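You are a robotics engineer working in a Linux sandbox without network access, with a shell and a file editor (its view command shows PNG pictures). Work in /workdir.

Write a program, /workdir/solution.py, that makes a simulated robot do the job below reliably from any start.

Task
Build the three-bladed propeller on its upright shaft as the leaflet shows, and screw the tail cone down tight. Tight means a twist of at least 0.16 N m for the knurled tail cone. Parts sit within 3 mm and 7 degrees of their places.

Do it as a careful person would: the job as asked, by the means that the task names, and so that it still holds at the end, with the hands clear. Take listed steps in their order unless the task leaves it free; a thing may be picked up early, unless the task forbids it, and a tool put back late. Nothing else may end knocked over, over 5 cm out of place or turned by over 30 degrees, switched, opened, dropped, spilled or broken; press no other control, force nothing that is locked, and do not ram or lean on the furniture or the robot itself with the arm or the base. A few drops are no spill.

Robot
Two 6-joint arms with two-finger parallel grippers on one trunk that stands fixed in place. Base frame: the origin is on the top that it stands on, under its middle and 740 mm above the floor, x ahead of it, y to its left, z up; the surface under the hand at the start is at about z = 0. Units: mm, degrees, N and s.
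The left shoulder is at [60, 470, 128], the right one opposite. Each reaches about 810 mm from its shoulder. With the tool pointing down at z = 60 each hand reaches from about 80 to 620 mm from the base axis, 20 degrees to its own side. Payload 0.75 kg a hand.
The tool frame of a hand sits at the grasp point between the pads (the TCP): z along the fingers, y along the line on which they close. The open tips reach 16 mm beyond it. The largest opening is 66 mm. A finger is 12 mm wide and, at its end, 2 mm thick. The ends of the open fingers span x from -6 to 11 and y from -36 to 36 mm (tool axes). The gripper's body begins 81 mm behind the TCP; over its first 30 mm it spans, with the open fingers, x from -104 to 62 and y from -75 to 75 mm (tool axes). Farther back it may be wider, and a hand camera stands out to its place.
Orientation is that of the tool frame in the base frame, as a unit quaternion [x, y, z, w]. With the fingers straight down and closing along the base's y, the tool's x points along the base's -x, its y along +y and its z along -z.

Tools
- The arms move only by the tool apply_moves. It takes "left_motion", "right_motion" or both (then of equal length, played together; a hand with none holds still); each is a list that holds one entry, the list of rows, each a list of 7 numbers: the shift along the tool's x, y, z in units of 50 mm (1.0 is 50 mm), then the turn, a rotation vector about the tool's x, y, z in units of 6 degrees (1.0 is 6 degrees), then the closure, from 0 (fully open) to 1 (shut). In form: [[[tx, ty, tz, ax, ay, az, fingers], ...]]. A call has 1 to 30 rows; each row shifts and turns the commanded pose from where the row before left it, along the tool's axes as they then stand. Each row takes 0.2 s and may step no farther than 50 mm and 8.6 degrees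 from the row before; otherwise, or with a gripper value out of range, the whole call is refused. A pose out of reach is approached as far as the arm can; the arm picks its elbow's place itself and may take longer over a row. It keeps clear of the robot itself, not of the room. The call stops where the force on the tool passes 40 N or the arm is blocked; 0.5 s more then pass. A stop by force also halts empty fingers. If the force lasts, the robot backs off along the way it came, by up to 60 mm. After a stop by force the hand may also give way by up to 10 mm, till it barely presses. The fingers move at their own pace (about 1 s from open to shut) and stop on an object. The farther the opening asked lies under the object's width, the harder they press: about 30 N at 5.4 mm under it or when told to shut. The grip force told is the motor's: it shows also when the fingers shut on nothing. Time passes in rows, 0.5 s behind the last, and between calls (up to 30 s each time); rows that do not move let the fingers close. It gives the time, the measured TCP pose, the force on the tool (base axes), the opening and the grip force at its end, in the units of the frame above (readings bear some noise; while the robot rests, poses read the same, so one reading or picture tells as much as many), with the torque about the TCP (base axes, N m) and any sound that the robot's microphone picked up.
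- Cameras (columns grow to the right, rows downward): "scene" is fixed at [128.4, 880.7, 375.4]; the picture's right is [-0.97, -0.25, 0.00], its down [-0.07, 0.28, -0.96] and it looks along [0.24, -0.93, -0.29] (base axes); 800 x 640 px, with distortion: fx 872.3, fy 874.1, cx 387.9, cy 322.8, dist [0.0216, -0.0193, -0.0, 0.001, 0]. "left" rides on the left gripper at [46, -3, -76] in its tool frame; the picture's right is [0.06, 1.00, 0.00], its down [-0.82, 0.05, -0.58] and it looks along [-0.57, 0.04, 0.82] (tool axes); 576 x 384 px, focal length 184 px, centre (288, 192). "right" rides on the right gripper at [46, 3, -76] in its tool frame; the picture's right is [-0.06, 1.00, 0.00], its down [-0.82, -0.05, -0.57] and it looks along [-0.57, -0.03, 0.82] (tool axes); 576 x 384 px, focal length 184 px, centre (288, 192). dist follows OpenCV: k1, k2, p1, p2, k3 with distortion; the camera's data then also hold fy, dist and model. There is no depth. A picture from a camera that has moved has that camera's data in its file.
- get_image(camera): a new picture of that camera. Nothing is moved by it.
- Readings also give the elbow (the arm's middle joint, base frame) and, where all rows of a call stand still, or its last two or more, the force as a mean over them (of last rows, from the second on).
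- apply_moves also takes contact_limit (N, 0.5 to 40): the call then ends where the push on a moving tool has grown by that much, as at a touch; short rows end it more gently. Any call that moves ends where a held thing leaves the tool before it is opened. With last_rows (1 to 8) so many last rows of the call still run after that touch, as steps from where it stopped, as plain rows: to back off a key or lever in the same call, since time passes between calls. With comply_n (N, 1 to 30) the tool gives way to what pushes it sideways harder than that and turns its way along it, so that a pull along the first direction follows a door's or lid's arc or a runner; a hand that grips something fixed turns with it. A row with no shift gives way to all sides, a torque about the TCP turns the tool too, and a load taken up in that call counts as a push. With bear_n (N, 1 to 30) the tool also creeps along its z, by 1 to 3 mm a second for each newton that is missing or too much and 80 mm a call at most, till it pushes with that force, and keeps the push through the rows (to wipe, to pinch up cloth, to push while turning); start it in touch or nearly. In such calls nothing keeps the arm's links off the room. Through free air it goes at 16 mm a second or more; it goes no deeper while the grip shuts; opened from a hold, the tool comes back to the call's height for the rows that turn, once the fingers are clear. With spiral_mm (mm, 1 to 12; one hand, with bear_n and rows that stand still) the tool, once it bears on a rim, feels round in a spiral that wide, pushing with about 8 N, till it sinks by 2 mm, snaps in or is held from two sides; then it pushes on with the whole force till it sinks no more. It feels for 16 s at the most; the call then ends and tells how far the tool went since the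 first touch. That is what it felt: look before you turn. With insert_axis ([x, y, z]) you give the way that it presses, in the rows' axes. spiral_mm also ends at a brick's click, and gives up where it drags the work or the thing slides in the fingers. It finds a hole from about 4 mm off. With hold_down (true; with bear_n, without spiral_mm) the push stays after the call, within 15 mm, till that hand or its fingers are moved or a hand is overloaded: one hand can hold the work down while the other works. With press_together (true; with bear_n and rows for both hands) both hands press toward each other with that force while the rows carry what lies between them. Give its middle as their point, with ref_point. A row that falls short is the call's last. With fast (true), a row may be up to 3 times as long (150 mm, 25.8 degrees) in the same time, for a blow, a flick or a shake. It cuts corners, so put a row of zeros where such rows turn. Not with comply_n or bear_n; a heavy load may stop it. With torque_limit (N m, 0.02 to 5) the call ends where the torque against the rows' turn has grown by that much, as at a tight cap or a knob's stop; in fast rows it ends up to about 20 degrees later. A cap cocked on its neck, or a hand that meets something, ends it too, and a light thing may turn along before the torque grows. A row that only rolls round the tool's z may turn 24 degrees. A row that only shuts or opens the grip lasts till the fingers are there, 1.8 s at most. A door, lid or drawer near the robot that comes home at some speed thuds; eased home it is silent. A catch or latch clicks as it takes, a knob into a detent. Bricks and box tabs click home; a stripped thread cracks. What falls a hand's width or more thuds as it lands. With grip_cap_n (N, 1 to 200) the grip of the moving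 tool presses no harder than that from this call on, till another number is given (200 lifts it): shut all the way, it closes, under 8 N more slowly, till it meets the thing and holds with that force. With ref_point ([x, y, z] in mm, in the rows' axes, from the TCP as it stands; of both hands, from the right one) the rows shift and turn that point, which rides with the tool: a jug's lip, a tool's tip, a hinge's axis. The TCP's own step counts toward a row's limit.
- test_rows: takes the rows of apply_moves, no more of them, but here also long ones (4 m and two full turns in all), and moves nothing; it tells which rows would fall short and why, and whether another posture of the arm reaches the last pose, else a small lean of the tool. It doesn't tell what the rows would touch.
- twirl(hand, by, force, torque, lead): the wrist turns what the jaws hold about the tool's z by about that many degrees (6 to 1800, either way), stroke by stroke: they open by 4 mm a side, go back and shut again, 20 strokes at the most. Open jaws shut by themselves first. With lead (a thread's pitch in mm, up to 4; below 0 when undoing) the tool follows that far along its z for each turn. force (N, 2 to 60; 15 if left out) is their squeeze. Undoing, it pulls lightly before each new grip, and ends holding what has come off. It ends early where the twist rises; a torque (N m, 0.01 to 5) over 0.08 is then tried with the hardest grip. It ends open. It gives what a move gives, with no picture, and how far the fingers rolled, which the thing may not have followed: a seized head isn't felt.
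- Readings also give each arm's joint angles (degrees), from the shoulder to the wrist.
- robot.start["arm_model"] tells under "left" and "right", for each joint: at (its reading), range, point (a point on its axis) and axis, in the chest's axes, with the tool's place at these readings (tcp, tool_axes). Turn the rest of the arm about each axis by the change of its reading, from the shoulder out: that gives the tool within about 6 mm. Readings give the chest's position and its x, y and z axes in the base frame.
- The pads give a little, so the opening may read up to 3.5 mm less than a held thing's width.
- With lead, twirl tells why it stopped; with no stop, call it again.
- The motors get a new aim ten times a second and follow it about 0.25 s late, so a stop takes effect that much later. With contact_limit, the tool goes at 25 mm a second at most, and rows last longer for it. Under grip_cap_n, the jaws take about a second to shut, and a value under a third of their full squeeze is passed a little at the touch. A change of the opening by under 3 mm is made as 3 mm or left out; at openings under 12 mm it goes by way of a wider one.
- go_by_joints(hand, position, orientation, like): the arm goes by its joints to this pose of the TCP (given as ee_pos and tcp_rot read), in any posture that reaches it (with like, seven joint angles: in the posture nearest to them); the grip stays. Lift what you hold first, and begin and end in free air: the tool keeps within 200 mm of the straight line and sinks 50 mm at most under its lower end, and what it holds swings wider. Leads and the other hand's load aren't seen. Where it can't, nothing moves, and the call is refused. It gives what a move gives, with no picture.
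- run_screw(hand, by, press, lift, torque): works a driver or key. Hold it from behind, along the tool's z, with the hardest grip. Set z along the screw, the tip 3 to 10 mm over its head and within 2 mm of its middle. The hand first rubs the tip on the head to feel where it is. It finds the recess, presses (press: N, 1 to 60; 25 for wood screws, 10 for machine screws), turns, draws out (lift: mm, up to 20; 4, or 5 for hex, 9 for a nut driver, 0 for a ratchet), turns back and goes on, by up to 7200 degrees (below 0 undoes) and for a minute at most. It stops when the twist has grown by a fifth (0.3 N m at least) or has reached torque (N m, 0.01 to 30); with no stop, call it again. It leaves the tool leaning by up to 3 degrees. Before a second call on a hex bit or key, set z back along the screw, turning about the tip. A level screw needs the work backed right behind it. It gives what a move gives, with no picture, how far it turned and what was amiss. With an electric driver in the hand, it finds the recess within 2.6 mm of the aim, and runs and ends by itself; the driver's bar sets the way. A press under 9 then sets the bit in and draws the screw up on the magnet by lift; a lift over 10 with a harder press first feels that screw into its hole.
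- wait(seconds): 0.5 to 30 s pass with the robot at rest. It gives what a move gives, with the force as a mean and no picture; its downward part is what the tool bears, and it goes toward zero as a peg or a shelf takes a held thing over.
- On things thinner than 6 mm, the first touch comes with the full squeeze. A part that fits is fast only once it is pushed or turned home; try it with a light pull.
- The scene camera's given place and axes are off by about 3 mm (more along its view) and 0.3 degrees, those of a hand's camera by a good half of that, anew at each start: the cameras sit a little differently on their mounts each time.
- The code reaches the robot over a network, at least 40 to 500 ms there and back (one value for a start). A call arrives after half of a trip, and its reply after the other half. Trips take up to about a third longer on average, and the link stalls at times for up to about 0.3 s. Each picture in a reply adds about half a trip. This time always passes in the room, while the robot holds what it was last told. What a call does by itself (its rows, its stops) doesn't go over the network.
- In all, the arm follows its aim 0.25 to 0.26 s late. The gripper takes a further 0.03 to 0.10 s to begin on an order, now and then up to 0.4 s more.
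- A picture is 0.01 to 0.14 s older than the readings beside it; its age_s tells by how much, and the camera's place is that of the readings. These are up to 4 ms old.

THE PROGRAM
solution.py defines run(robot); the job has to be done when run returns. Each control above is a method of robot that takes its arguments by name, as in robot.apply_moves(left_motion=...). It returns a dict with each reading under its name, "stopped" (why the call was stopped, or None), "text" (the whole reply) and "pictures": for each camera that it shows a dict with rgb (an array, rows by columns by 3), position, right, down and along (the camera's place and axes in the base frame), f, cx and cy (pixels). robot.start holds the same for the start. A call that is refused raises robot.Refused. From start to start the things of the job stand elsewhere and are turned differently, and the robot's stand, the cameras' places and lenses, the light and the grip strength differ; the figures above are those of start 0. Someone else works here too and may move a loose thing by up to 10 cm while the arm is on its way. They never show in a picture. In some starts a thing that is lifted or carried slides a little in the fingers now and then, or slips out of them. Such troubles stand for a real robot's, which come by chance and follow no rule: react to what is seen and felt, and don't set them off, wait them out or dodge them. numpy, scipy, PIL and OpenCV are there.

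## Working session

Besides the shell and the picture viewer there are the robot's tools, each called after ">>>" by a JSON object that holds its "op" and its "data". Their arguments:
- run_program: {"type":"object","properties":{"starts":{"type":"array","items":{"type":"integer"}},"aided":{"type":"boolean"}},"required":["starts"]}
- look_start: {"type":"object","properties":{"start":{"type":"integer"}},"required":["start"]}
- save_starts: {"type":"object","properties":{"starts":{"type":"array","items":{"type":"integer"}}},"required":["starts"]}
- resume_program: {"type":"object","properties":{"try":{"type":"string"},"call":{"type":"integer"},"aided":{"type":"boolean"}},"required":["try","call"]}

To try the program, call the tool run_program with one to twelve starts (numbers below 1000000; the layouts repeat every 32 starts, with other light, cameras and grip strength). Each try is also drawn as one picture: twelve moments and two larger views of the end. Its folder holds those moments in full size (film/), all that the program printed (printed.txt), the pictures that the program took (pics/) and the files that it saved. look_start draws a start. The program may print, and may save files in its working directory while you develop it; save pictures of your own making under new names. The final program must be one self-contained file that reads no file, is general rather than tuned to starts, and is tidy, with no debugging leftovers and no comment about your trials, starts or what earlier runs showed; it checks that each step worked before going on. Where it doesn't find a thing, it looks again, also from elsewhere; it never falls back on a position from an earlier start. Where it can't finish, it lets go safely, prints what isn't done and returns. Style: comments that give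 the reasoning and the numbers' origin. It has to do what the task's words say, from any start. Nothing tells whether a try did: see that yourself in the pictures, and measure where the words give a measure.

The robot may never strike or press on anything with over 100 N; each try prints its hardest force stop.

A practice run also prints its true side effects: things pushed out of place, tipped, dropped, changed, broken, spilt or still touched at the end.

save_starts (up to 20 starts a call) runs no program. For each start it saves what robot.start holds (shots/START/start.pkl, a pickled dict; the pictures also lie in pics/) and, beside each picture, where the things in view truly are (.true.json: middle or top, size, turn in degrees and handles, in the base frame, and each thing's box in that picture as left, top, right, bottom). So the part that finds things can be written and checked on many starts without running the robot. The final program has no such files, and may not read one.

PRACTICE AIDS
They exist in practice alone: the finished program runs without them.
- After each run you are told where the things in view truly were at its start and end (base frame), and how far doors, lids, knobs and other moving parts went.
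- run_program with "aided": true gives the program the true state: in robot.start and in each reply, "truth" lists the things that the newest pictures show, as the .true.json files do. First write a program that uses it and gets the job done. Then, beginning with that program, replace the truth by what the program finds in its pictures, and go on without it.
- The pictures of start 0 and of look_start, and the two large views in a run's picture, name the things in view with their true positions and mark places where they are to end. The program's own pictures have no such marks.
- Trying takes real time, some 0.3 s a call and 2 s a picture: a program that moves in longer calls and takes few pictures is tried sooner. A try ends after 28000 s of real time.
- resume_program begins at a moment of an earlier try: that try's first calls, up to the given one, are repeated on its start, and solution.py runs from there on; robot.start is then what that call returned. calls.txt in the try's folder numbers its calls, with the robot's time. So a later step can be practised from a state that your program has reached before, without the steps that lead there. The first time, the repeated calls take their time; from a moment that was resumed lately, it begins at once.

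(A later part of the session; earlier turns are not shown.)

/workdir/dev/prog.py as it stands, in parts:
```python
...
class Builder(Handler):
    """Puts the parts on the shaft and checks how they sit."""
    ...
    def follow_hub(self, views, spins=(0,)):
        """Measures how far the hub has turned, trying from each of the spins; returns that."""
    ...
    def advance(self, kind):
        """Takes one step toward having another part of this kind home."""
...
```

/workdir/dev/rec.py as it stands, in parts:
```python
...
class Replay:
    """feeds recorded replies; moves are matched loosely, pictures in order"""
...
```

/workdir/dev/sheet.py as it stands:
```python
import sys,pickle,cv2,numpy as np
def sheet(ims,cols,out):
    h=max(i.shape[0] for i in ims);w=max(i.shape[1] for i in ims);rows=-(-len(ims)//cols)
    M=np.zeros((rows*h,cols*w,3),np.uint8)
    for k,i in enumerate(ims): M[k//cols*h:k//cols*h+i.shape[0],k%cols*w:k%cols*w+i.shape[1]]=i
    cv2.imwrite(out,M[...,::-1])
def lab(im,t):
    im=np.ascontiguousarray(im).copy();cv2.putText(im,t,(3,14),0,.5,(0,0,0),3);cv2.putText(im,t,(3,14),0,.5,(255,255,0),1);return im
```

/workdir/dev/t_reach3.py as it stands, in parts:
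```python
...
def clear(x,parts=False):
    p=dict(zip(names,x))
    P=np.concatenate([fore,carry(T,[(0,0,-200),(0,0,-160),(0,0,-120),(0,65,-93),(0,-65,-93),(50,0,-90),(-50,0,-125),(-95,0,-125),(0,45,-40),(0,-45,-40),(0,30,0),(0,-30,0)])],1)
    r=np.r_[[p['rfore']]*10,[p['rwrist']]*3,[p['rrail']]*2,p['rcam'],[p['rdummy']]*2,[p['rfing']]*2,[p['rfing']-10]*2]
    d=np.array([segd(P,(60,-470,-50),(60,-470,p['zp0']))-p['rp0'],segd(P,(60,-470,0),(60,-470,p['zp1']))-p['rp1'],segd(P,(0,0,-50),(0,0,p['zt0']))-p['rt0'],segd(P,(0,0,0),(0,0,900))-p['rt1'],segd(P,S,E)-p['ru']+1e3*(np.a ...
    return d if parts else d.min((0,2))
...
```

```bash
cd /workdir && cat dev/harness.py | cut -c1-220; cat dev/t_entry.py; cat dev/t_bias.py
```

```text
import sys,os,json,pickle,time,traceback,glob
os.environ['OMP_NUM_THREADS']=os.environ['OPENBLAS_NUM_THREADS']='1'
from rec import *
import prog,dbg
from dbg import *
cv2.setNumThreads(1)
prog.Job=Job=Builder
R=None;J=None;PICS=[];LOG=None
def log(*a):
    R.t=R.last.get('time_s',R.__dict__.get('tt',0));R.tt=R.t
    print(f"[{R.base+R.n} {R.t:.0f}s]",*a,file=LOG)
def checkpoint(j,tag=''):
    r=j.arms[0].robot
    for a in j.arms:a.robot=None
    pickle.dump(j,open(f'ck_{R.base+R.n}.pkl','wb'))
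    for a in j.arms:a.robot=r
    log('CHECKPOINT',R.base+R.n,tag)
def shot(view,label,items=None,centre=None,h=70,z=3):
    j=J;arm=view.arm;tool=view.pose@invert(arm.mount)
    if items is None:
        items=[(s,j.bench.board,(255,0,255)) for s in (BOARD,BLOCK,STEELWORK,STANDS)]+[(p.shape,p.pose if p.in_hand is None else tool@p.in_hand,(0,255,255)) for p in j.bench.parts if p.in_hand is None or p is arm.load]
    c=carry(tool,(3,0,24)) if centre is None else centre
    os.makedirs('v',exist_ok=True)
    cv2.imwrite(f'v/{view.n:04d}_{label}.jpg',lab(draw(view,items,z,(c,h)),f'{view.n} {label}')[...,::-1],[cv2.IMWRITE_JPEG_QUALITY,93])
def wrap(cls,name,after):
    f=getattr(cls,name);static=isinstance(cls.__dict__[name],staticmethod)
    def g(*a,**k):
        r=f(*a,**k);after(r,*a,**k);return r
    setattr(cls,name,staticmethod(g) if static else g)
def before(cls,name,fn):
    f=getattr(cls,name);static=isinstance(cls.__dict__[name],staticmethod)
    def g(*a,**k): fn(*a,**k);return f(*a,**k)
    setattr(cls,name,staticmethod(g) if static else g)
def aview(v,arm,p): v.arm=arm;v.n=R.base+R.n
wrap(Arm,'view',aview)
wrap(Arm,'locate',lambda r,arm,v,l:(not r or abs(arm.play).max()>.9) and log('locate',arm.side,r,'play',arm.play))
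wrap(Scout,'look',lambda v,j,arm:shot(v,'look'))
wrap(Scout,'sight',lambda r,j,p,vs:(log('sight',p.kind,f'{p.score:.2f}',desc(p.pose)),[shot(v,'sight',centre=p.middle,h=50,z=4) for v in vs]))
wrap(Builder,'in_place',lambda r,j,vs,p:r or log('NOT IN PLACE',p.kind))
wrap(Scout,'gauge',lambda v,j,arm,**k:(log('gauge',f'{arm.load.score:.2f}',arm.load.in_hand[:3,3].round(1),rotvec((arm.load.in_hand@invert(getattr(arm.load,'first',arm.load.in_hand)))[:3,:3]).round(1)),shot(v,'gauge'),ar
wrap(Scout,'take_stock',lambda r,j,vs:(log('stock board',j.bench.board[:2,3].round(),'leaflet',j.bench.leaflet),[log('   ',p.kind,f'{p.score:.2f}',desc(p.pose)) for p in j.bench.parts if not p.fitted]))
wrap(Handler,'let_go',lambda r,*a:[p.__dict__.pop('first',0) for p in J.bench.parts])
LAST=[None]
def amiss(r,arm,seat):
    if LAST[0]!=R.n: log('miss',r.round(1))
    LAST[0]=R.n
wrap(Builder,'miss',amiss)
wrap(Builder,'find_on_stack',lambda r,j,vs,kind,seat:log('on_stack',kind,f'{r[0]:.2f}',gap(seat,r[1]).round(1)))
wrap(Builder,'follow_hub',lambda r,j,*a:r and log(f'hub {r:.1f} -> {j.heading:.1f}'))
wrap(Builder,'find_cone',lambda r,j,arm,p:log(f'cone {r:.2f} score {p.score:.2f}',(p.pose-j.bench.board)[:2,3],'hand',(arm.pose-p.pose)[:3,3]))
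wrap(Builder,'check_stack',lambda r,j,vs,kind:(log('stack',[(p.kind[:4],bool(p.home)) for p in j.bench.stack if p.kind==kind]),[shot(v,'stack',centre=j.bench.board[:3,3]+(0,0,80),h=70) for v in vs]))
def pdesc(p):
    T=p.goal;return f"{p.part.kind} {p.arm.side} cost {p.cost:.1f} at {p.part.pose[:3,3].round()} lean {angle_between(T[:3,2],-UP):.0f} grip {angle_between(p.grip[:3,2],-UP):.0f}"
before(Handler,'set_down',lambda j,a,r:log('set_down',desc(r)))
before(Handler,'put_aside',lambda j,a:log('PUT ASIDE'))
wrap(Planner,'allowed_pick',lambda p,*a:log('=== PLAN',p and pdesc(p)))
wrap(Arm,'allowed',lambda r,arm,T:r or log('BARRED',arm.side,arm.barred[-1].round()))
wrap(Bench,'stray_area',lambda r,b,v:r>150 and log('stray',r))
wrap(Builder,'snug',lambda r,arm:log(f'snug {r:.3f} roll {arm.joints[5]:.1f}'))
wrap(Bench,'follow_board',lambda r,b,v:log('BOARD',desc(b.board)))
wrap(Handler,'pick',lambda r,j,_,p:log('picked',r,r and f'lean {angle_between(p.pose[:3,2],-UP):.0f} grip {angle_between(_.part.in_hand[:3,2],-UP):.0f}'))
before(Builder,'advance',lambda j,k:checkpoint(j,k))
before(Builder,'recover',lambda j,k,n:(log('RECOVER',k,n),checkpoint(j,'recover')))
before(Builder,'retake',lambda j,p:log('RETAKE',p.kind))
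before(Builder,'start_on',lambda j,a:log('start_on'))
before(Arm,'feel_for_hole',lambda a:log('SPIRAL'))
wrap(Arm,'play_rows',lambda r,arm,*a,**k:(r or R.last.get('sound') or 'heard' in R.last['text'] or 'microphone' in R.last['text']) and log('STOP',r,[l for l in R.last['text'].split('\n') if 'sound' in l or 'heard' in l o
wrap(Arm,'roll',lambda r,arm,to,*a,**k:k and log('roll',r,f'{arm.joints[5]:.1f} twist {arm.twist:.3f} F',R.last[arm.side+'_wrist_force']))
wrap(Arm,'settle',lambda r,arm,goal,point=(0,0,16),*a,**k:r or log('settle',r,gap(arm.pose,goal,point).round(1)))
wrap(Arm,'grip',lambda r,arm,half:half==0 and log('grip',arm.side,half,'->',arm.half,R.last[arm.side+'_grasp_force']))
wrap(Scout,'travel',lambda r,j,arm,q,*a,**k:(abs(arm.joints-q).max()>2.5) and log('travel',arm.side,arm.joints-q))
def tinit(self,*a): Exception.__init__(self,*a);log('TROUBLE',*a)
Trouble.__init__=tinit
def run(robot):
    global R,J,LOG
    R=Rec(robot);R.base=0;LOG=open('log.txt','w',buffering=1);t=time.time()
    import exp
    try:
        if 'scene' not in robot.start.get('pictures',{}):
            run_,n=open('/workdir/dev/resume.txt').read().split();R.base=int(n)
            J=pickle.load(open(f'/workdir/runs/{run_}/ck_{n}.pkl','rb'))
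            for a in J.arms:
                a.robot=R
                if np.ndim(a.force)==0:a.force=np.zeros(3)
            for a in J.arms:
                if a.side+'_ee_pos' in robot.start: assert length(a.read[:3,3]-robot.start[a.side+'_ee_pos'])<8,('DIVERGED',a.read[:3,3],robot.start[a.side+'_ee_pos'])
        else: J=Builder(R);getattr(exp,'RAW',0) or J.first_survey()
        exp.main(J,R)
    except Exception: traceback.print_exc(file=LOG);traceback.print_exc(limit=-2,file=sys.stdout)
    log('wall',time.time()-t,'robot',R.wall,'cpu',time.process_time())
import re,glob,numpy as np,sys
from prog import *
np.set_printoptions(precision=1,suppress=True,linewidth=200)
vec=lambda l:np.array(re.findall(r'-?\d+\.\d*',l.split('miss')[1]),float)
ok=[]
for f in sorted(f for r in sys.argv[1:] for f in glob.glob(f'/workdir/runs/{r}_*/log.txt')):
    L=[l for l in open(f) if 'locate' not in l and 'stray' not in l];on=False
    for i,l in enumerate(L):
        if 'CHECKPOINT' in l:kind=' '.join(l.split()[4:]);on=False
        if 'start_on' in l:on=True
        if on and '] gauge' in l and (' miss' in L[i-1] or 'STOP' in L[i-1]) and ' miss' in L[i+1] and 'hub' not in L[i-2] and ' miss' in L[i-2]:
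            a=vec(L[i-1]) if ' miss' in L[i-1] else vec(L[i-2]);b=vec(L[i+1]);top=entry(kind);ent=top-(2 if kind=='cone' else 3)
            if b[2]<ent and length(b[:2])<4.5: on=False;ok.append((length(b[:2]),b[2]-a[2],length(b[3:5])))
            else: print(f.split('/')[-2],l.split()[0],kind,'below top: %.1f -> %.1f'%(top-a[2],top-b[2]),'xy %.1f -> %.1f'%(length(a[:2]),length(b[:2])),'tilt %.1f'%length(b[3:5]))
print(len(ok),np.percentile(ok,[0,1,50,90,99,100],axis=0))
# replays the vane steps and notes the miss (radial, tangential) at each line-up end and pressed gauge
import sys,pickle,glob,io,contextlib,re
import prog,rec
from prog import *
def one(run):
    out=[];R=rec.Replay(run);l0,g0=Builder.line_up,Scout.gauge;S={}
    def own(arm,seat):
        m=Builder.miss(arm,seat);return np.r_[m[:2]@seat[:2,0],m[:2]@(-seat[1,0],seat[0,0]),m[2]]
    def l(j,arm,seat,h):
        r=l0(j,arm,seat,h);S['seat']=r;S['m']=own(arm,r);S['fresh']=1;return r
    def g(j,arm,pressed=False):
        pre=own(arm,S['seat']) if pressed and arm.load.kind=='vane' and 'seat' in S else None
        r=g0(j,arm,pressed)
        if pre is not None:
            p=arm.load;out.append((run[-2:],R.n,arm.side,S['fresh'],round(p.in_hand[0,0]),round(np.degrees(np.arcsin(p.in_hand[2,0]))),S['m'],pre,own(arm,S['seat']),p.in_hand[:3,3],p.score));S['fresh']=0
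        return r
    Builder.line_up,Scout.gauge=l,g
    for n in re.findall(r'CHECKPOINT (\d+) vane',open(f'/workdir/runs/{run}/log.txt').read()):
        j=pickle.load(open(f'/workdir/runs/{run}/ck_{n}.pkl','rb'));R.n=int(n);S.clear()
        for a in j.arms:a.robot=R
        j.check_stack=lambda *a:None
        try: j.advance('vane')
        except (rec.End,Trouble): pass
    Builder.line_up,Scout.gauge=l0,g0
    return out
if __name__=='__main__':
    from multiprocessing import Pool
    cv2.setNumThreads(1);np.set_printoptions(precision=1,suppress=True,linewidth=200,sign=' ')
    with Pool(2) as p: res=sum(p.map(one,sorted(f.split('/')[-1] for r in sys.argv[1:] for f in glob.glob(f'/workdir/runs/{r}_start*'))),[])
    pickle.dump(res,open('/tmp/bias.pkl','wb'))
    for r in sorted(res,key=lambda r:r[4]):
        if r[3]:print(*r[:3],*r[4:10],'FAIL' if r[8][2]>8.4 else '')
```

```bash
cd /workdir/dev && export OMP_NUM_THREADS=1 OPENBLAS_NUM_THREADS=1 && python t_entry.py 027 028 029 031; awk -F'[][ ]' '$2>=305 && $2<=385' ../runs/031_start73/log.txt | grep -v locate | cut -c1-160
```

```text
028_start13 [296 vane below top: -0.8 -> -0.8 xy 1.6 -> 1.7 tilt 0.7
028_start14 [157 dowelled half below top: -2.0 -> -1.4 xy 4.0 -> 4.7 tilt 4.2
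028_start14 [397 vane below top: -2.9 -> -4.2 xy 4.4 -> 3.9 tilt 4.3
028_start17 [283 vane below top: -1.8 -> -2.6 xy 3.8 -> 5.2 tilt 5.6
029_start36 [320 vane below top: -1.3 -> -1.0 xy 2.3 -> 3.0 tilt 0.6
029_start58 [287 vane below top: -1.2 -> -1.8 xy 2.1 -> 3.4 tilt 3.3
029_start59 [252 vane below top: -0.7 -> -2.1 xy 2.2 -> 3.3 tilt 3.0
029_start59 [433 vane below top: -1.2 -> -5.9 xy 0.7 -> 4.1 tilt 6.2
029_start59 [524 toothed half below top: 0.4 -> 0.9 xy 0.2 -> 1.9 tilt 0.8
031_start64 [116 washer below top: 2.7 -> 2.9 xy 0.3 -> 1.6 tilt 0.9
031_start65 [314 vane below top: -3.4 -> -1.4 xy 1.3 -> 1.0 tilt 0.8
031_start67 [458 vane below top: 0.7 -> 0.3 xy 3.4 -> 3.2 tilt 1.9
031_start68 [444 toothed half below top: 1.8 -> 1.3 xy 1.0 -> 1.4 tilt 4.4
031_start70 [208 vane below top: 0.3 -> 0.2 xy 1.5 -> 2.5 tilt 3.8
031_start72 [346 vane below top: -1.0 -> -1.1 xy 1.9 -> 1.8 tilt 0.1
031_start72 [427 vane below top: -1.2 -> -1.2 xy 0.4 -> 2.2 tilt 0.4
031_start73 [303 vane below top: -1.4 -> -1.6 xy 2.8 -> 3.5 tilt 1.6
031_start76 [463 vane below top: -1.7 -> -1.6 xy 2.6 -> 2.7 tilt 3.5
353 [[  0.  -10.8   0. ]
 [  0.1  -1.5   0.2]
 [  0.8  -0.1   1.4]
 [  1.6   0.4   2.3]
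 [  2.3   1.3   3.3]
 [  4.4   2.2  12.2]]
[308 502s] gauge 0.71 [ 3.1 -0.  13.1] [ 0.5  0.2 -0. ]
[308 502s] hub 0.4 -> -84.5
[308 502s] miss [ 1.2  0.4 15.3  0.9  0.7 -0.8]
[314 502s] gauge 0.70 [ 3.   0.1 13. ] [ 1.2  0.5 -0. ]
[314 502s] hub 1.3 -> -83.2
[314 502s] miss [ 0.8  0.4 17.6  0.3  0.  -1.4]
[316 502s] gauge 0.67 [ 2.9  0.1 13.3] [ 0.9  0.6 -0.1]
[316 502s] hub 0.1 -> -83.1
[316 502s] miss [ 0.9  0.4 17.4  0.1  0.5 -0.2]
[318 502s] gauge 0.67 [ 2.9  0.2 13.3] [ 1.1  0.9 -0.1]
[318 502s] hub 0.9 -> -82.1
[318 502s] miss [ 0.7  0.2 17.6 -0.2  0.2 -0.9]
[319 525s] miss [-0.6 -0.1 17.9 -0.1  0.2 -1. ]
[320 526s] miss [-0.5 -0.6 18.1 -0.2  0.2 -1. ]
[321 528s] miss [-0.7 -0.4 14.7  0.   0.5 -0.9]
[322 529s] miss [-0.5 -0.3 12.9  0.1  0.6 -0.9]
[323 530s] miss [-0.3 -0.7 12.7  0.3  0.7 -1. ]
[324 532s] miss [-0.2 -1.  12.5  0.2  0.7 -0.9]
[324 532s] SPIRAL
[325 540s] STOP stopped in row 3 (left hand): it sank and bears again, or is held from two sides; the commanded pose is now the measured one []
[326 540s] gauge 0.71 [ 2.9  0.1 13.4] [ 0.8  0.7 -0.1]
[326 540s] miss [-5.6  0.1  4.2  0.9  1.  -0.8]
[334 540s] gauge 0.72 [ 2.9  0.  13.3] [ 0.8  0.5 -0. ]
[334 540s] hub 2.7 -> -79.4
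[334 540s] miss [ 1.2 -0.  18.   0.  -0.1 -3. ]
[337 540s] gauge 0.68 [ 2.7  0.4 13.7] [ 1.4  1.3 -0.3]
[337 540s] hub 1.7 -> -77.7
[337 540s] miss [ 0.5 -0.  17.2 -0.6 -0.3 -1.5]
[338 559s] miss [-0.5 -0.3 16.4 -0.6 -0.5 -1.4]
[339 561s] miss [-1.1  0.2 12.9 -0.3 -0.1 -1.4]
[340 562s] miss [-1.   0.1 12.6 -0.3 -0.1 -1.4]
[341 563s] miss [-0.8 -0.  12.3 -0.3  0.3 -1.3]
[342 565s] miss [-0.3 -0.9 11.9 -0.4  0.1 -1.3]
[343 566s] miss [-0.1 -1.  11.8 -0.4  0.1 -1.1]
[343 566s] SPIRAL
[345 566s] gauge 0.71 [ 2.7  0.  13.9] [0.5 0.7 0.1]
[345 566s] miss [-9.3 -2.1 12.5  1.1  1.9 -2. ]
[357 600s] settle False [-0.2 -0.9  1.2  0.1 -0.5 -0.1]
[358 600s] gauge 0.68 [ 2.7  0.1 13.7] [0.9 0.6 0.1]
[358 600s] hub 1.0 -> -76.7
[358 600s] miss [ 1.   0.8 15.9 -0.1  0.1 -0.9]
[363 600s] gauge 0.69 [ 2.7  0.2 13.8] [1.  0.8 0. ]
[363 600s] hub -0.2 -> -76.9
[363 600s] miss [ 1.3 -0.1 17.6 -0.4 -0.2  0.3]
[367 600s] gauge 0.67 [ 2.7  0.2 13.6] [1.2 0.8 0.1]
[367 600s] hub 0.7 -> -76.2
[367 600s] miss [ 0.7  0.5 18.1 -0.1 -0.4 -0.6]
[370 600s] gauge 0.69 [ 2.7  0.1 13.5] [1.1 0.7 0.2]
[370 600s] hub 3.3 -> -72.9
[370 600s] miss [ 1.1  0.5 18.5  0.1 -0.5 -3.5]
[371 620s] miss [-0.9 -1.  17.2 -0.2 -0.4 -3.5]
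[372 622s] miss [-1.  -0.4 14.9  0.  -0.2 -3.5]
[373 623s] miss [-1.4 -0.4 12.7  0.2  0.  -3.6]
[374 624s] miss [-1.3 -0.6 12.4  0.1  0.1 -3.6]
[375 626s] miss [-1.1 -0.9 12.1  0.1  0.1 -3.6]
[376 627s] miss [-0.9 -1.3 11.8  0.1  0.1 -3.6]
[376 627s] SPIRAL
[377 635s] STOP stopped in row 3 (left hand): it sank and bears again, or is held from two sides; the commanded pose is now the measured one []
[378 635s] gauge 0.71 [ 2.7  0.1 14. ] [0.6 0.8 0.1]
[378 635s] miss [-6.1 -0.7  3.2  0.7  0.7 -3.5]
[380 639s] TROUBLE the vane does not go on
[380 639s] RECOVER vane 0
[380 639s] CHECKPOINT 380 recover
[382 642s] PUT ASIDE
```

```bash
cd /workdir && awk -F'[][ ]' '($2>=270 && $2<=306) || ($2>=380 && $2<=400)' runs/031_start73/log.txt | grep -v locate | cut -c1-160; cat dev/vs.py; ls runs/031_start73/v | awk -F_ '$1>=285 && $1<=400' | tr '\n' ' '
```

```text
[271 454s] grip left 0 -> 7.8 29.6
[273 454s] gauge 0.70 [ 3.  -0.1 13.3] [0. 0. 0.]
[273 454s] picked True lean 6 grip 10
[273 454s] start_on
[276 454s] gauge 0.70 [ 2.6  0.  14. ] [0.7 1.3 0. ]
[282 454s] gauge 0.73 [ 2.5  0.1 14.3] [ 0.6  1.6 -0. ]
[282 454s] hub 1.3 -> -89.6
[282 454s] miss [ 1.   0.5 17.3 -0.7 -0.2 -1.5]
[288 454s] gauge 0.69 [ 2.4  0.1 14.6] [0.8 1.8 0.1]
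[288 454s] hub 1.4 -> -88.2
[288 454s] miss [ 1.  -0.3 16.4 -1.  -0.2 -1.4]
[293 454s] gauge 0.65 [ 2.1  0.2 15.1] [1.3 2.4 0.2]
[293 454s] hub 1.7 -> -86.5
[293 454s] miss [ 0.9  0.4 16.8 -1.1 -0.6 -1.7]
[296 454s] gauge 0.68 [ 3.   0.3 13. ] [ 1.1  0.7 -0.4]
[296 454s] hub 1.6 -> -84.9
[296 454s] miss [ 1.  -0.3 19.3  0.8  0.1 -1.1]
[297 495s] miss [-0.  -0.7 17.1  1.   0.2 -0.9]
[298 496s] miss [ 0.2 -0.7 13.8  1.3  0.4 -1. ]
[299 498s] miss [ 0.2 -1.  13.4  1.3  0.3 -1. ]
[300 499s] miss [ 0.3 -1.1 13.2  1.3  0.4 -1. ]
[301 500s] miss [ 0.5 -1.2 13.1  1.4  0.4 -0.9]
[302 502s] miss [ 1.4 -2.4 12.8  1.5  0.6 -0.9]
[303 502s] gauge 0.69 [ 2.9  0.3 13.1] [ 1.2  0.6 -0.3]
[303 502s] miss [ 2.5 -2.5 13.   1.5  0.4 -1. ]
[380 639s] TROUBLE the vane does not go on
[380 639s] RECOVER vane 0
[380 639s] CHECKPOINT 380 recover
[382 642s] PUT ASIDE
[396 642s] hub -15.5 -> -88.4
[396 642s] on_stack vane 0.13 [-0.9 -0.4 -5.9 -6.8 -1.9  1.6]
[396 642s] on_stack vane 0.66 [-0.3  0.2  0.6 -1.1  3.2 -0.6]
[396 642s] on_stack vane 0.70 [ 0.4 -0.4  0.8 -3.7 -2.2 -0. ]
[396 642s] stack [('vane', True), ('vane', True)]
import sys,glob,cv2
from sheet import sheet
run=sys.argv[1];a,b=(int(sys.argv[2]),int(sys.argv[3])) if len(sys.argv)>3 else (0,9999)
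pat=sys.argv[4] if len(sys.argv)>4 else ''
F=[f for f in sorted(glob.glob(f'/workdir/runs/{run}/v/*{pat}*.jpg')) if a<=int(f.split('/')[-1][:4])<=b]
if not pat: F=[f for f in F if not('look' in f and any(g!=f and g.split('/')[-1][:4]==f.split('/')[-1][:4] and 'gauge' in g for g in F))]
print(len(F));sheet([cv2.imread(f)[...,::-1] for f in F[:16]],4,'/workdir/pics/v.png')
0288_gauge.jpg 0288_look.jpg 0293_gauge.jpg 0293_look.jpg 0296_gauge.jpg 0296_look.jpg 0303_gauge.jpg 0303_look.jpg 0308_gauge.jpg 0308_look.jpg 0314_gauge.jpg 0314_look.jpg 0316_gauge.jpg 0316_look.jpg 0318_gauge.jpg 0318_look.jpg 0326_gauge.jpg 0326_look.jpg 0334_gauge.jpg 0334_look.jpg 0337_gauge.jpg 0337_look.jpg 0345_gauge.jpg 0345_look.jpg 0358_gauge.jpg 0358_look.jpg 0363_gauge.jpg 0363_look.jpg 0367_gauge.jpg 0367_look.jpg 0370_gauge.jpg 0370_look.jpg 0378_gauge.jpg 0378_look.jpg 0392_look.jpg 0392_stack.jpg 0394_look.jpg 0394_stack.jpg 0396_look.jpg 0396_stack.jpg 0398_look.jpg 0400_look.jpg 
```

```bash
cd /workdir/dev && python vs.py 031_start73 280 378 gauge
```

```text
18
```

View /workdir/pics/v.png

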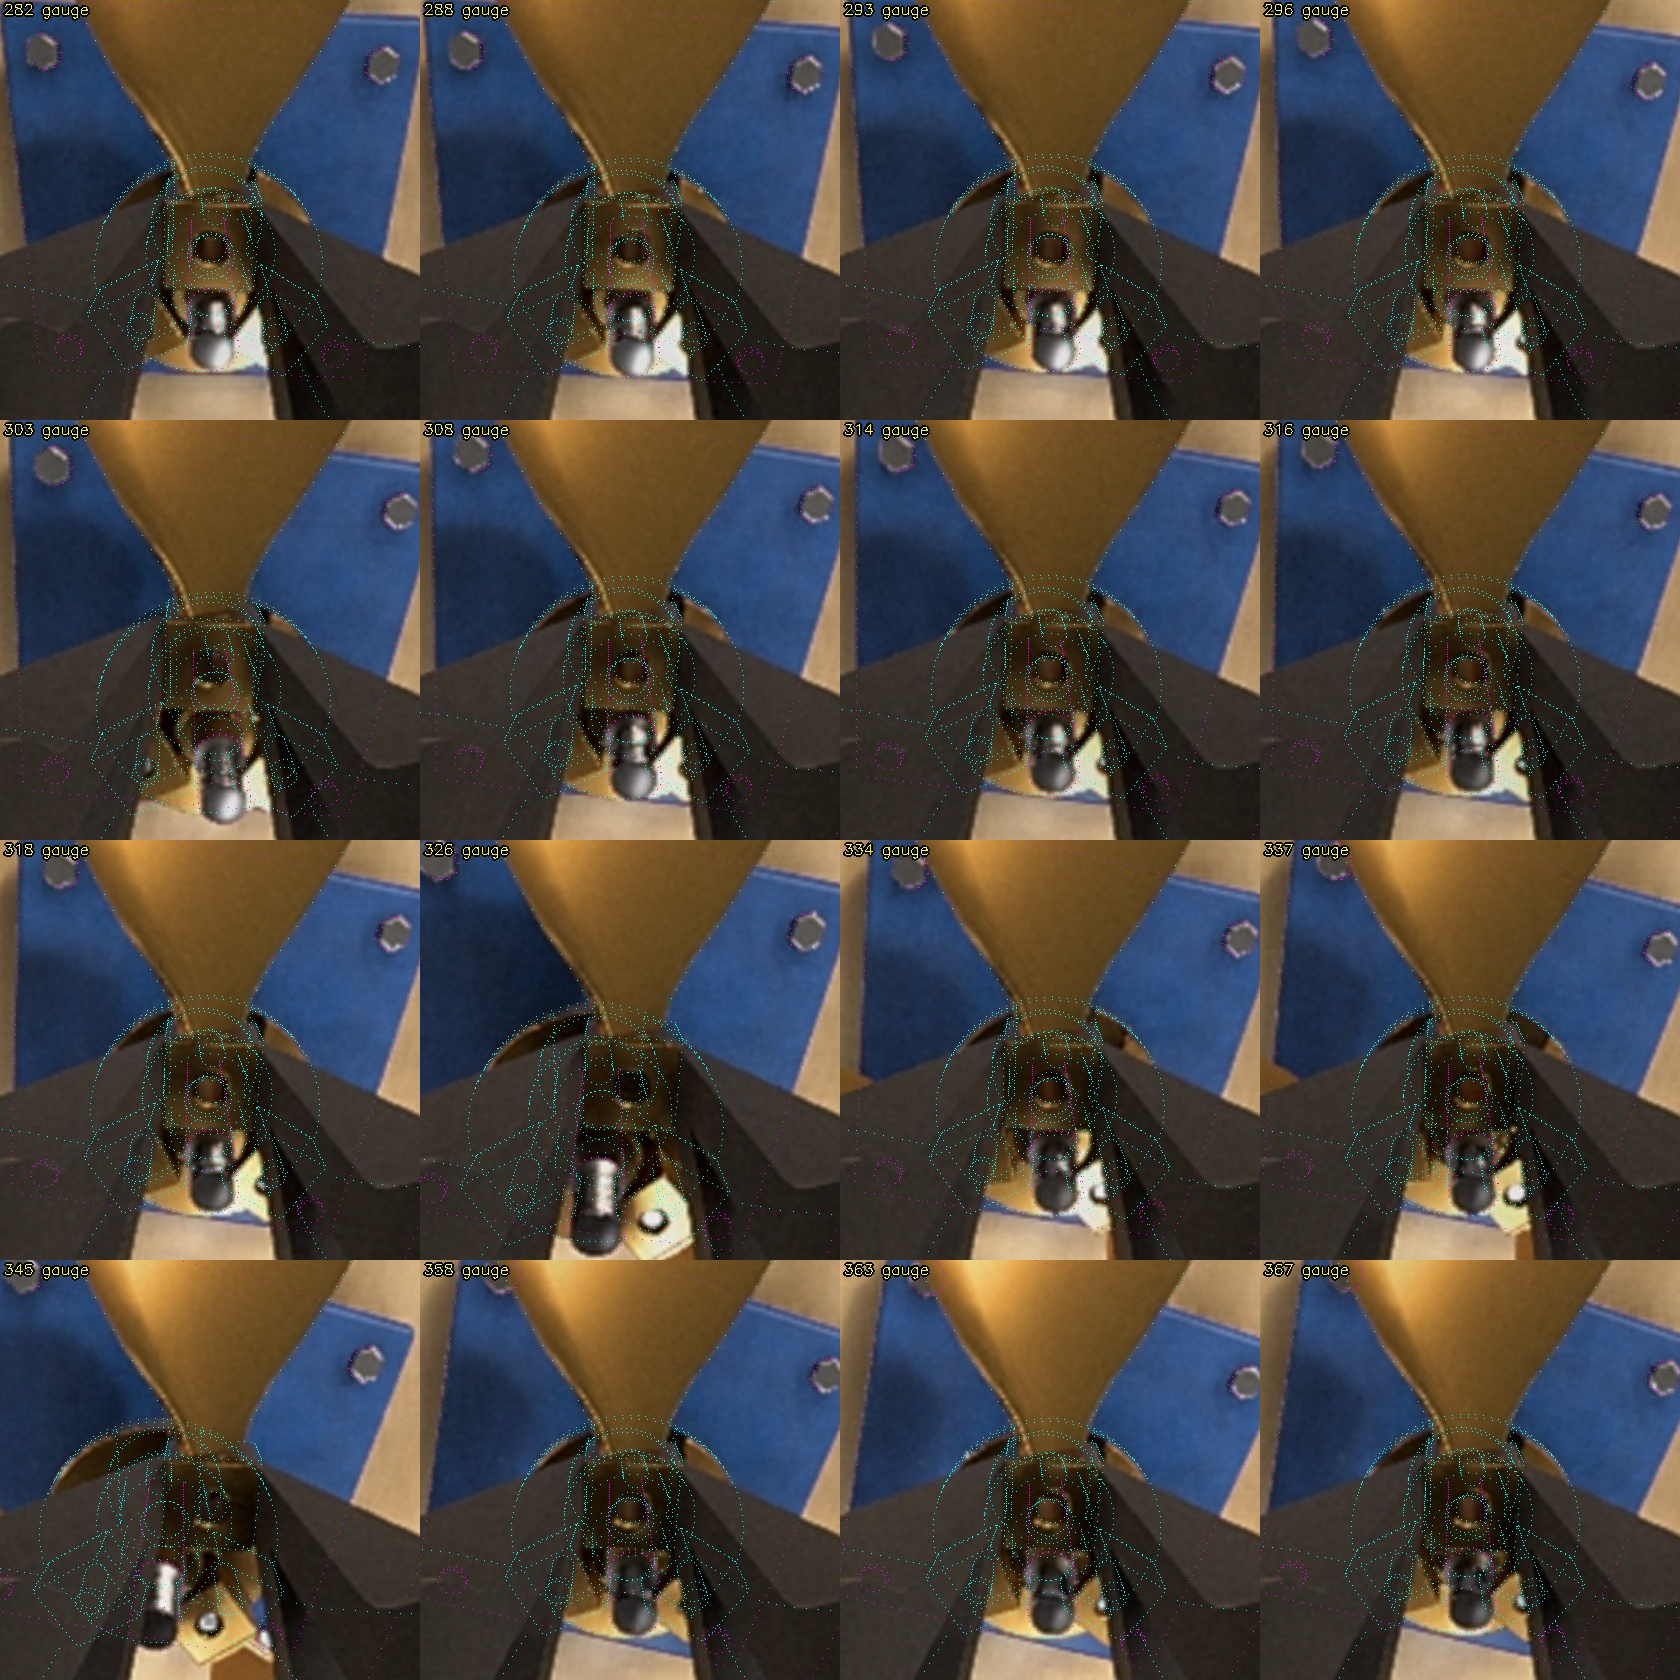

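```bash
cd /workdir/dev && cat > t_hub.py <<'F'
# replays hub steps; notes each follow_hub update with its information
import sys,pickle,glob,io,contextlib,re
import prog,rec
from prog import *
def one(run):
    out=[];R=rec.Replay(run);f0,fit0=Builder.follow_hub,prog.fit;S={}
    def fit_(*a,**k):
        r=fit0(*a,**k);S['fit']=r;return r
    def f(j,views,spins=(0,)):
        r=f0(j,views,spins);who=sys._getframe(1).f_code.co_name
        load=next((a.load for a in j.arms if a.load),None)
        if r: out.append((run,R.n,who,load and load.kind,load and round(load.in_hand[0,0]),sum(p.kind=='vane' and p.in_hand is None for p in j.bench.stack),r,j.heading,S['fit'][1],S['fit'][2][5,5]))
        return r
    Builder.follow_hub=f;prog.fit=fit_
    for n,kind in re.findall(r'CHECKPOINT (\d+) (vane|toothed half)',open(f'/workdir/runs/{run}/log.txt').read()):
        j=pickle.load(open(f'/workdir/runs/{run}/ck_{n}.pkl','rb'));R.n=int(n);S.clear()
        for a in j.arms:a.robot=R
        j.check_stack=lambda v,k:j.follow_hub(v,range(-18,19,6))
        try: j.advance(kind)
        except (rec.End,Trouble): pass
    Builder.follow_hub=f0;prog.fit=fit0
    return out
if __name__=='__main__':
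    from multiprocessing import Pool
    cv2.setNumThreads(1)
    with Pool(2) as p: res=sum(p.map(one,sorted(f.split('/')[-1] for r in sys.argv[1:] for f in glob.glob(f'/workdir/runs/{r}_start*'))),[])
    pickle.dump(res,open('/tmp/hub.pkl','wb'))
F
export OMP_NUM_THREADS=1 OPENBLAS_NUM_THREADS=1; time python t_hub.py 031 && python - <<'F'
import pickle,numpy as np,collections
res=pickle.load(open('/tmp/hub.pkl','rb'))
G=collections.defaultdict(list)
for r in res:G[r[2:6]].append(r[6:])
for k in sorted(G,key=str):
    a=np.array(G[k]);print(k,len(a),'spin mean %.2f sd %.2f max %.1f'%(a[:,0].mean(),a[:,0].std(),abs(a[:,0]).max()),'share %.2f'%a[:,2].mean(),'info',np.percentile(a[:,3],[0,50,100]).round(2))
F
```

```text
('<lambda>', None, None, 1) 12 spin mean 0.85 sd 2.19 max 6.4 share 0.63 info [12.91 39.96 69.41]
('<lambda>', None, None, 2) 13 spin mean 0.32 sd 3.23 max 7.7 share 0.61 info [49.08 89.21 98.56]
('<lambda>', None, None, 3) 24 spin mean 0.18 sd 2.24 max 6.4 share 0.67 info [ 71.23 109.04 154.35]
('line_up', 'toothed half', -1, 3) 2 spin mean -0.10 sd 0.03 max 0.1 share 0.66 info [106.22 107.81 109.4 ]
('line_up', 'toothed half', 0, 3) 15 spin mean 0.02 sd 0.13 max 0.4 share 0.75 info [ 55.88  76.85 139.25]
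('line_up', 'toothed half', 1, 3) 14 spin mean -0.00 sd 0.05 max 0.1 share 0.76 info [ 47.45 113.52 137.39]
('line_up', 'vane', -1, 0) 12 spin mean 0.03 sd 0.59 max 1.2 share 0.69 info [3.76 4.16 4.93]
('line_up', 'vane', -1, 1) 27 spin mean -0.20 sd 0.59 max 3.0 share 0.69 info [28.99 56.17 63.74]
('line_up', 'vane', -1, 2) 23 spin mean 0.79 sd 3.73 max 10.5 share 0.69 info [ 26.37 104.73 146.27]
('line_up', 'vane', 1, 0) 26 spin mean 0.17 sd 1.64 max 5.9 share 0.62 info [0.01 0.77 1.16]
('line_up', 'vane', 1, 1) 13 spin mean 0.78 sd 2.07 max 5.6 share 0.61 info [0.43 0.5  5.77]
('line_up', 'vane', 1, 2) 46 spin mean 1.02 sd 1.52 max 4.7 share 0.60 info [0.13 0.67 6.49]
('push_home', 'toothed half', -1, 3) 2 spin mean -1.38 sd 0.56 max 1.9 share 0.67 info [122.11 122.49 122.88]
('push_home', 'toothed half', 0, 3) 11 spin mean -3.80 sd 5.84 max 18.9 share 0.67 info [ 70.13 127.67 170.45]
('push_home', 'toothed half', 1, 3) 10 spin mean -2.50 sd 4.14 max 10.7 share 0.72 info [ 68.24  77.14 185.64]
real	2m12.302s
user	3m50.966s
sys	0m1.988s
```

```bash
cd /workdir/dev && python - <<'F'
import pickle,numpy as np,collections
res=pickle.load(open('/tmp/hub.pkl','rb'))
last=None
for r in res:
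    if r[3]=='toothed half' or r[5]==3: continue
    if r[0]!=last: print();print(r[0][-2:],end=' ');last=r[0]
    print(f"{'S' if r[2][0]=='<' else '+' if r[4]>0 else '-'}{r[1]}:{r[7]+90:.1f}({r[9]:.0f})" ,end=' ')
F
```

```text
64 -210:-1.3(4) -213:-0.6(4) -216:0.0(4) -219:-1.2(4) S236:-1.4(14) -261:-1.6(29) S280:0.4(91) +327:1.8(1) 
65 +202:-3.4(1) +204:-3.7(1) +212:-3.7(1) +214:-3.5(1) S229:-3.8(61) -260:-4.4(47) S276:-3.4(92) +299:0.6(1) +302:3.9(1) +305:6.9(1) +307:11.6(1) +320:15.3(0) +332:13.7(0) 
66 +220:2.0(1) S235:0.9(61) -260:1.3(57) -266:1.3(59) -268:1.4(57) -272:1.4(56) S291:6.2(66) +312:6.8(1) +319:5.2(1) +321:3.9(0) +324:5.5(1) 
67 -289:0.8(5) S304:1.8(13) -340:1.5(61) -344:1.4(60) -347:1.5(62) -352:1.5(64) S371:9.2(58) S394:9.0(55) -423:9.4(106) -432:9.4(105) -442:9.5(104) -451:9.6(112) -470:9.1(104) -477:9.0(103) -482:9.1(104) -485:9.0(105) 
68 +223:-2.8(1) +225:-2.5(1) +227:-2.1(1) +232:-0.7(1) S247:0.3(60) -275:-0.0(58) -278:-0.1(58) -283:-0.0(59) -285:0.1(57) S300:-1.0(99) +379:1.9(0) +383:2.1(1) +385:2.1(0) +387:2.4(0) 
69 +183:-0.5(1) +191:-0.2(1) +193:2.4(1) +195:0.3(1) S210:0.2(62) -233:0.2(55) -235:0.2(55) -238:0.1(54) -241:0.2(56) S260:-1.1(68) -341:-3.4(124) -345:-3.4(132) -349:-3.4(130) -351:-3.4(131) 
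70 +179:0.1(1) +187:-1.0(1) +196:-0.5(1) +201:-2.3(1) +214:3.6(1) +223:3.8(1) +232:4.9(1) +241:3.7(1) S263:6.9(25) -293:3.9(55) -303:3.0(56) S320:3.3(91) +345:3.9(5) +349:3.7(6) +353:3.5(6) 
71 +208:0.5(0) S223:3.5(69) +246:3.4(1) S260:4.4(49) -284:4.5(106) -287:4.5(106) -289:4.4(108) 
72 +268:-0.8(1) +271:0.6(1) +276:0.3(1) +280:-0.4(1) S296:-1.5(55) +325:1.1(0) +327:2.7(0) +336:4.4(0) +339:-1.2(6) +352:1.8(0) +355:4.0(1) +361:5.8(0) +363:6.6(0) S381:1.3(89) +407:2.2(1) +411:3.4(1) +417:5.3(1) +420:6.2(1) +433:6.9(1) +438:9.0(1) +442:10.5(1) +451:7.4(4) 
73 -192:-1.0(4) -194:-1.0(4) S208:-2.5(15) +232:-1.5(1) +237:-2.1(1) +240:-1.2(1) +242:-0.4(1) S257:-1.0(83) +282:0.4(1) +288:1.8(1) +293:3.5(1) +296:5.1(1) +308:5.5(1) +314:6.8(1) +316:6.9(1) +318:7.9(1) +334:10.6(1) +337:12.3(1) +358:13.3(1) +363:13.1(1) +367:13.8(1) +370:17.1(1) +444:2.8(1) +447:3.9(1) +452:3.6(1) +454:3.0(1) 
74 -192:0.7(4) S208:0.9(20) -231:0.8(49) -240:0.8(51) -245:0.8(50) S259:0.8(89) +292:0.7(6) +294:0.6(6) 
76 -280:-0.4(4) -284:-0.3(4) -289:-0.5(5) -292:-0.8(4) S310:5.6(19) -334:5.3(40) -340:5.1(40) -345:5.1(40) -347:5.0(42) S366:0.7(92) -426:-1.2(88) -436:-4.0(91) -446:-5.9(94) -456:-7.8(94) -475:-9.0(99) -485:1.5(26) -495:11.7(146) -505:21.3(30) 
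```

```bash
cd /workdir/dev && python vs.py 031_start76 420 530 gauge;  awk -F'[][ ]' '$2>=410 && $2<=535' ../runs/031_start76/log.txt | grep -v locate | cut -c1-130
```

```text
11
[410 682s] grip left 0 -> 7.8 33.0
[412 682s] gauge 0.63 [ 3.7 -0.  13.6] [0. 0. 0.]
[412 682s] picked True lean 19 grip 0
[412 682s] start_on
[414 691s] travel left [-0.35 -2.3   5.03  0.24 -2.23 -0.19]
[415 691s] gauge 0.65 [ 3.6  0.1 13.7] [ 0.2 -0.7 -0. ]
[425 708s] settle False [ 1.7 -3.1  3.4  3.7  2.9  0.2]
[426 708s] gauge 0.70 [ 3.7  0.1 13.6] [-0.2 -0.5  0. ]
[426 708s] hub -1.9 -> -91.2
[426 708s] miss [-2.7  3.5 13.7 -3.6 -2.5  1.7]
[435 724s] settle False [ 1.2 -2.4  3.1  4.2  2.4  0. ]
[436 724s] gauge 0.68 [ 3.8 -0.  13.6] [-0.2 -0.6 -0.2]
[436 724s] hub -2.8 -> -94.0
[436 724s] miss [-2.2  3.4 13.5 -4.3 -2.4  3. ]
[445 738s] settle False [ 1.6 -1.9  3.2  4.3  2.6 -0.1]
[446 738s] gauge 0.72 [ 3.7 -0.  13.8] [-0.5 -0.5  0. ]
[446 738s] hub -1.9 -> -95.9
[446 738s] miss [-2.   2.9 13.2 -4.1 -2.3  1.7]
[455 753s] settle False [ 0.9 -2.1  2.4  3.1  1.7  0. ]
[456 753s] gauge 0.74 [ 3.7 -0.1 13.8] [-0.3 -0.6 -0.2]
[456 753s] hub -1.9 -> -97.8
[456 753s] miss [-1.9  2.5 13.4 -3.4 -1.7  2. ]
[457 755s] miss [-1.1  2.2 13.5 -3.6 -1.8  2. ]
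[458 756s] miss [-1.1  2.2 13.4 -3.7 -1.8  2. ]
[459 757s] miss [-1.2  2.4 13.4 -3.7 -1.8  2.3]
[460 759s] miss [-1.4  2.5 13.2 -3.7 -1.8  2.3]
[461 760s] miss [-1.2  2.4 13.2 -3.5 -1.8  2.2]
[462 761s] miss [-1.2  2.3 13.1 -3.5 -1.8  2.2]
[463 761s] gauge 0.73 [ 3.7 -0.1 13.8] [-0.7 -0.6 -0.1]
[463 761s] miss [-1.5  2.3 13.  -3.2 -1.5  2. ]
[474 778s] settle False [ 0.9 -1.8  3.2  2.8  1.6 -0. ]
[475 778s] gauge 0.74 [ 3.7 -0.  13.8] [-0.4 -0.6 -0.2]
[475 778s] hub -1.2 -> -99.0
[475 778s] miss [-1.4  2.5 13.3 -3.  -1.7  1.3]
[484 793s] settle False [ 1.9 -2.9 10.8  2.1  1.3 -0.1]
[485 793s] gauge 0.75 [ 3.8 -0.  13.7] [ 0.1 -0.7 -0.4]
[485 793s] hub 10.5 -> -88.5
[485 793s] miss [ -1.    0.1   6.   -2.5  -1.8 -10.2]
[494 809s] settle False [ 1.9 -2.6  5.3  1.1  0.6 -0.1]
[495 809s] gauge 0.72 [ 3.7  0.2 13.6] [-1.1 -0.2  0.3]
[495 809s] hub 10.2 -> -78.3
[495 809s] miss [ -0.7   0.8  11.5  -0.4   0.2 -10.9]
[504 824s] settle False [ 2.5 -2.5  7.5  2.3  1.2 -0. ]
[505 824s] gauge 0.68 [ 3.8  0.3 13.6] [-0.7  0.1  0.3]
[505 824s] hub 9.6 -> -68.7
[505 824s] miss [-1.1  1.   9.  -2.7 -1.5 -9.6]
[506 826s] miss [-1.1  1.4  8.8 -2.6 -1.4 -9.6]
[507 827s] miss [-1.1  1.6  8.1 -2.4 -1.2 -9.6]
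[508 828s] miss [-1.   1.1  5.7 -2.5 -1.1 -9.7]
[509 828s] gauge 0.68 [ 3.7  0.2 13.7] [-0.9  0.   0.1]
[509 828s] miss [-1.6  1.3  5.6 -2.2 -1.  -9.7]
[510 830s] miss [-1.4  1.3  4.1 -0.5 -0.3  0.2]
[512 836s] miss [-0.2  0.5  1.2 -0.6 -0.   0.2]
[513 836s] gauge 0.64 [ 3.6  0.4 13.6] [-1.6  0.   0.2]
[513 836s] miss [-1.1  1.   1.3 -0.3  0.4  0. ]
[521 836s] hub 2.3 -> -66.4
[521 836s] on_stack vane 0.62 [ 0.3  0.2  0.6  3.3 -0.2 -0.8]
[521 836s] on_stack vane 0.72 [-0.3  0.   0.7 -1.8  3.  -0.9]
[521 836s] on_stack vane 0.68 [ 0.3 -0.1  0.5 -1.1 -2.3  2.2]
[521 836s] stack [('vane', True), ('vane', True), ('vane', True)]
[521 836s] CHECKPOINT 521 toothed half
[523 836s] === PLAN toothed half right cost 2.6 at [471. -48.  11.] lean 11 grip 30
[530 836s] sight toothed half 1.19 [473.1 -48.    9.9] tilt 22.0 xhead 78.9 zhead 2
[531 836s] === PLAN toothed half right cost 3.1 at [473. -48.  10.] lean 11 grip 30
```

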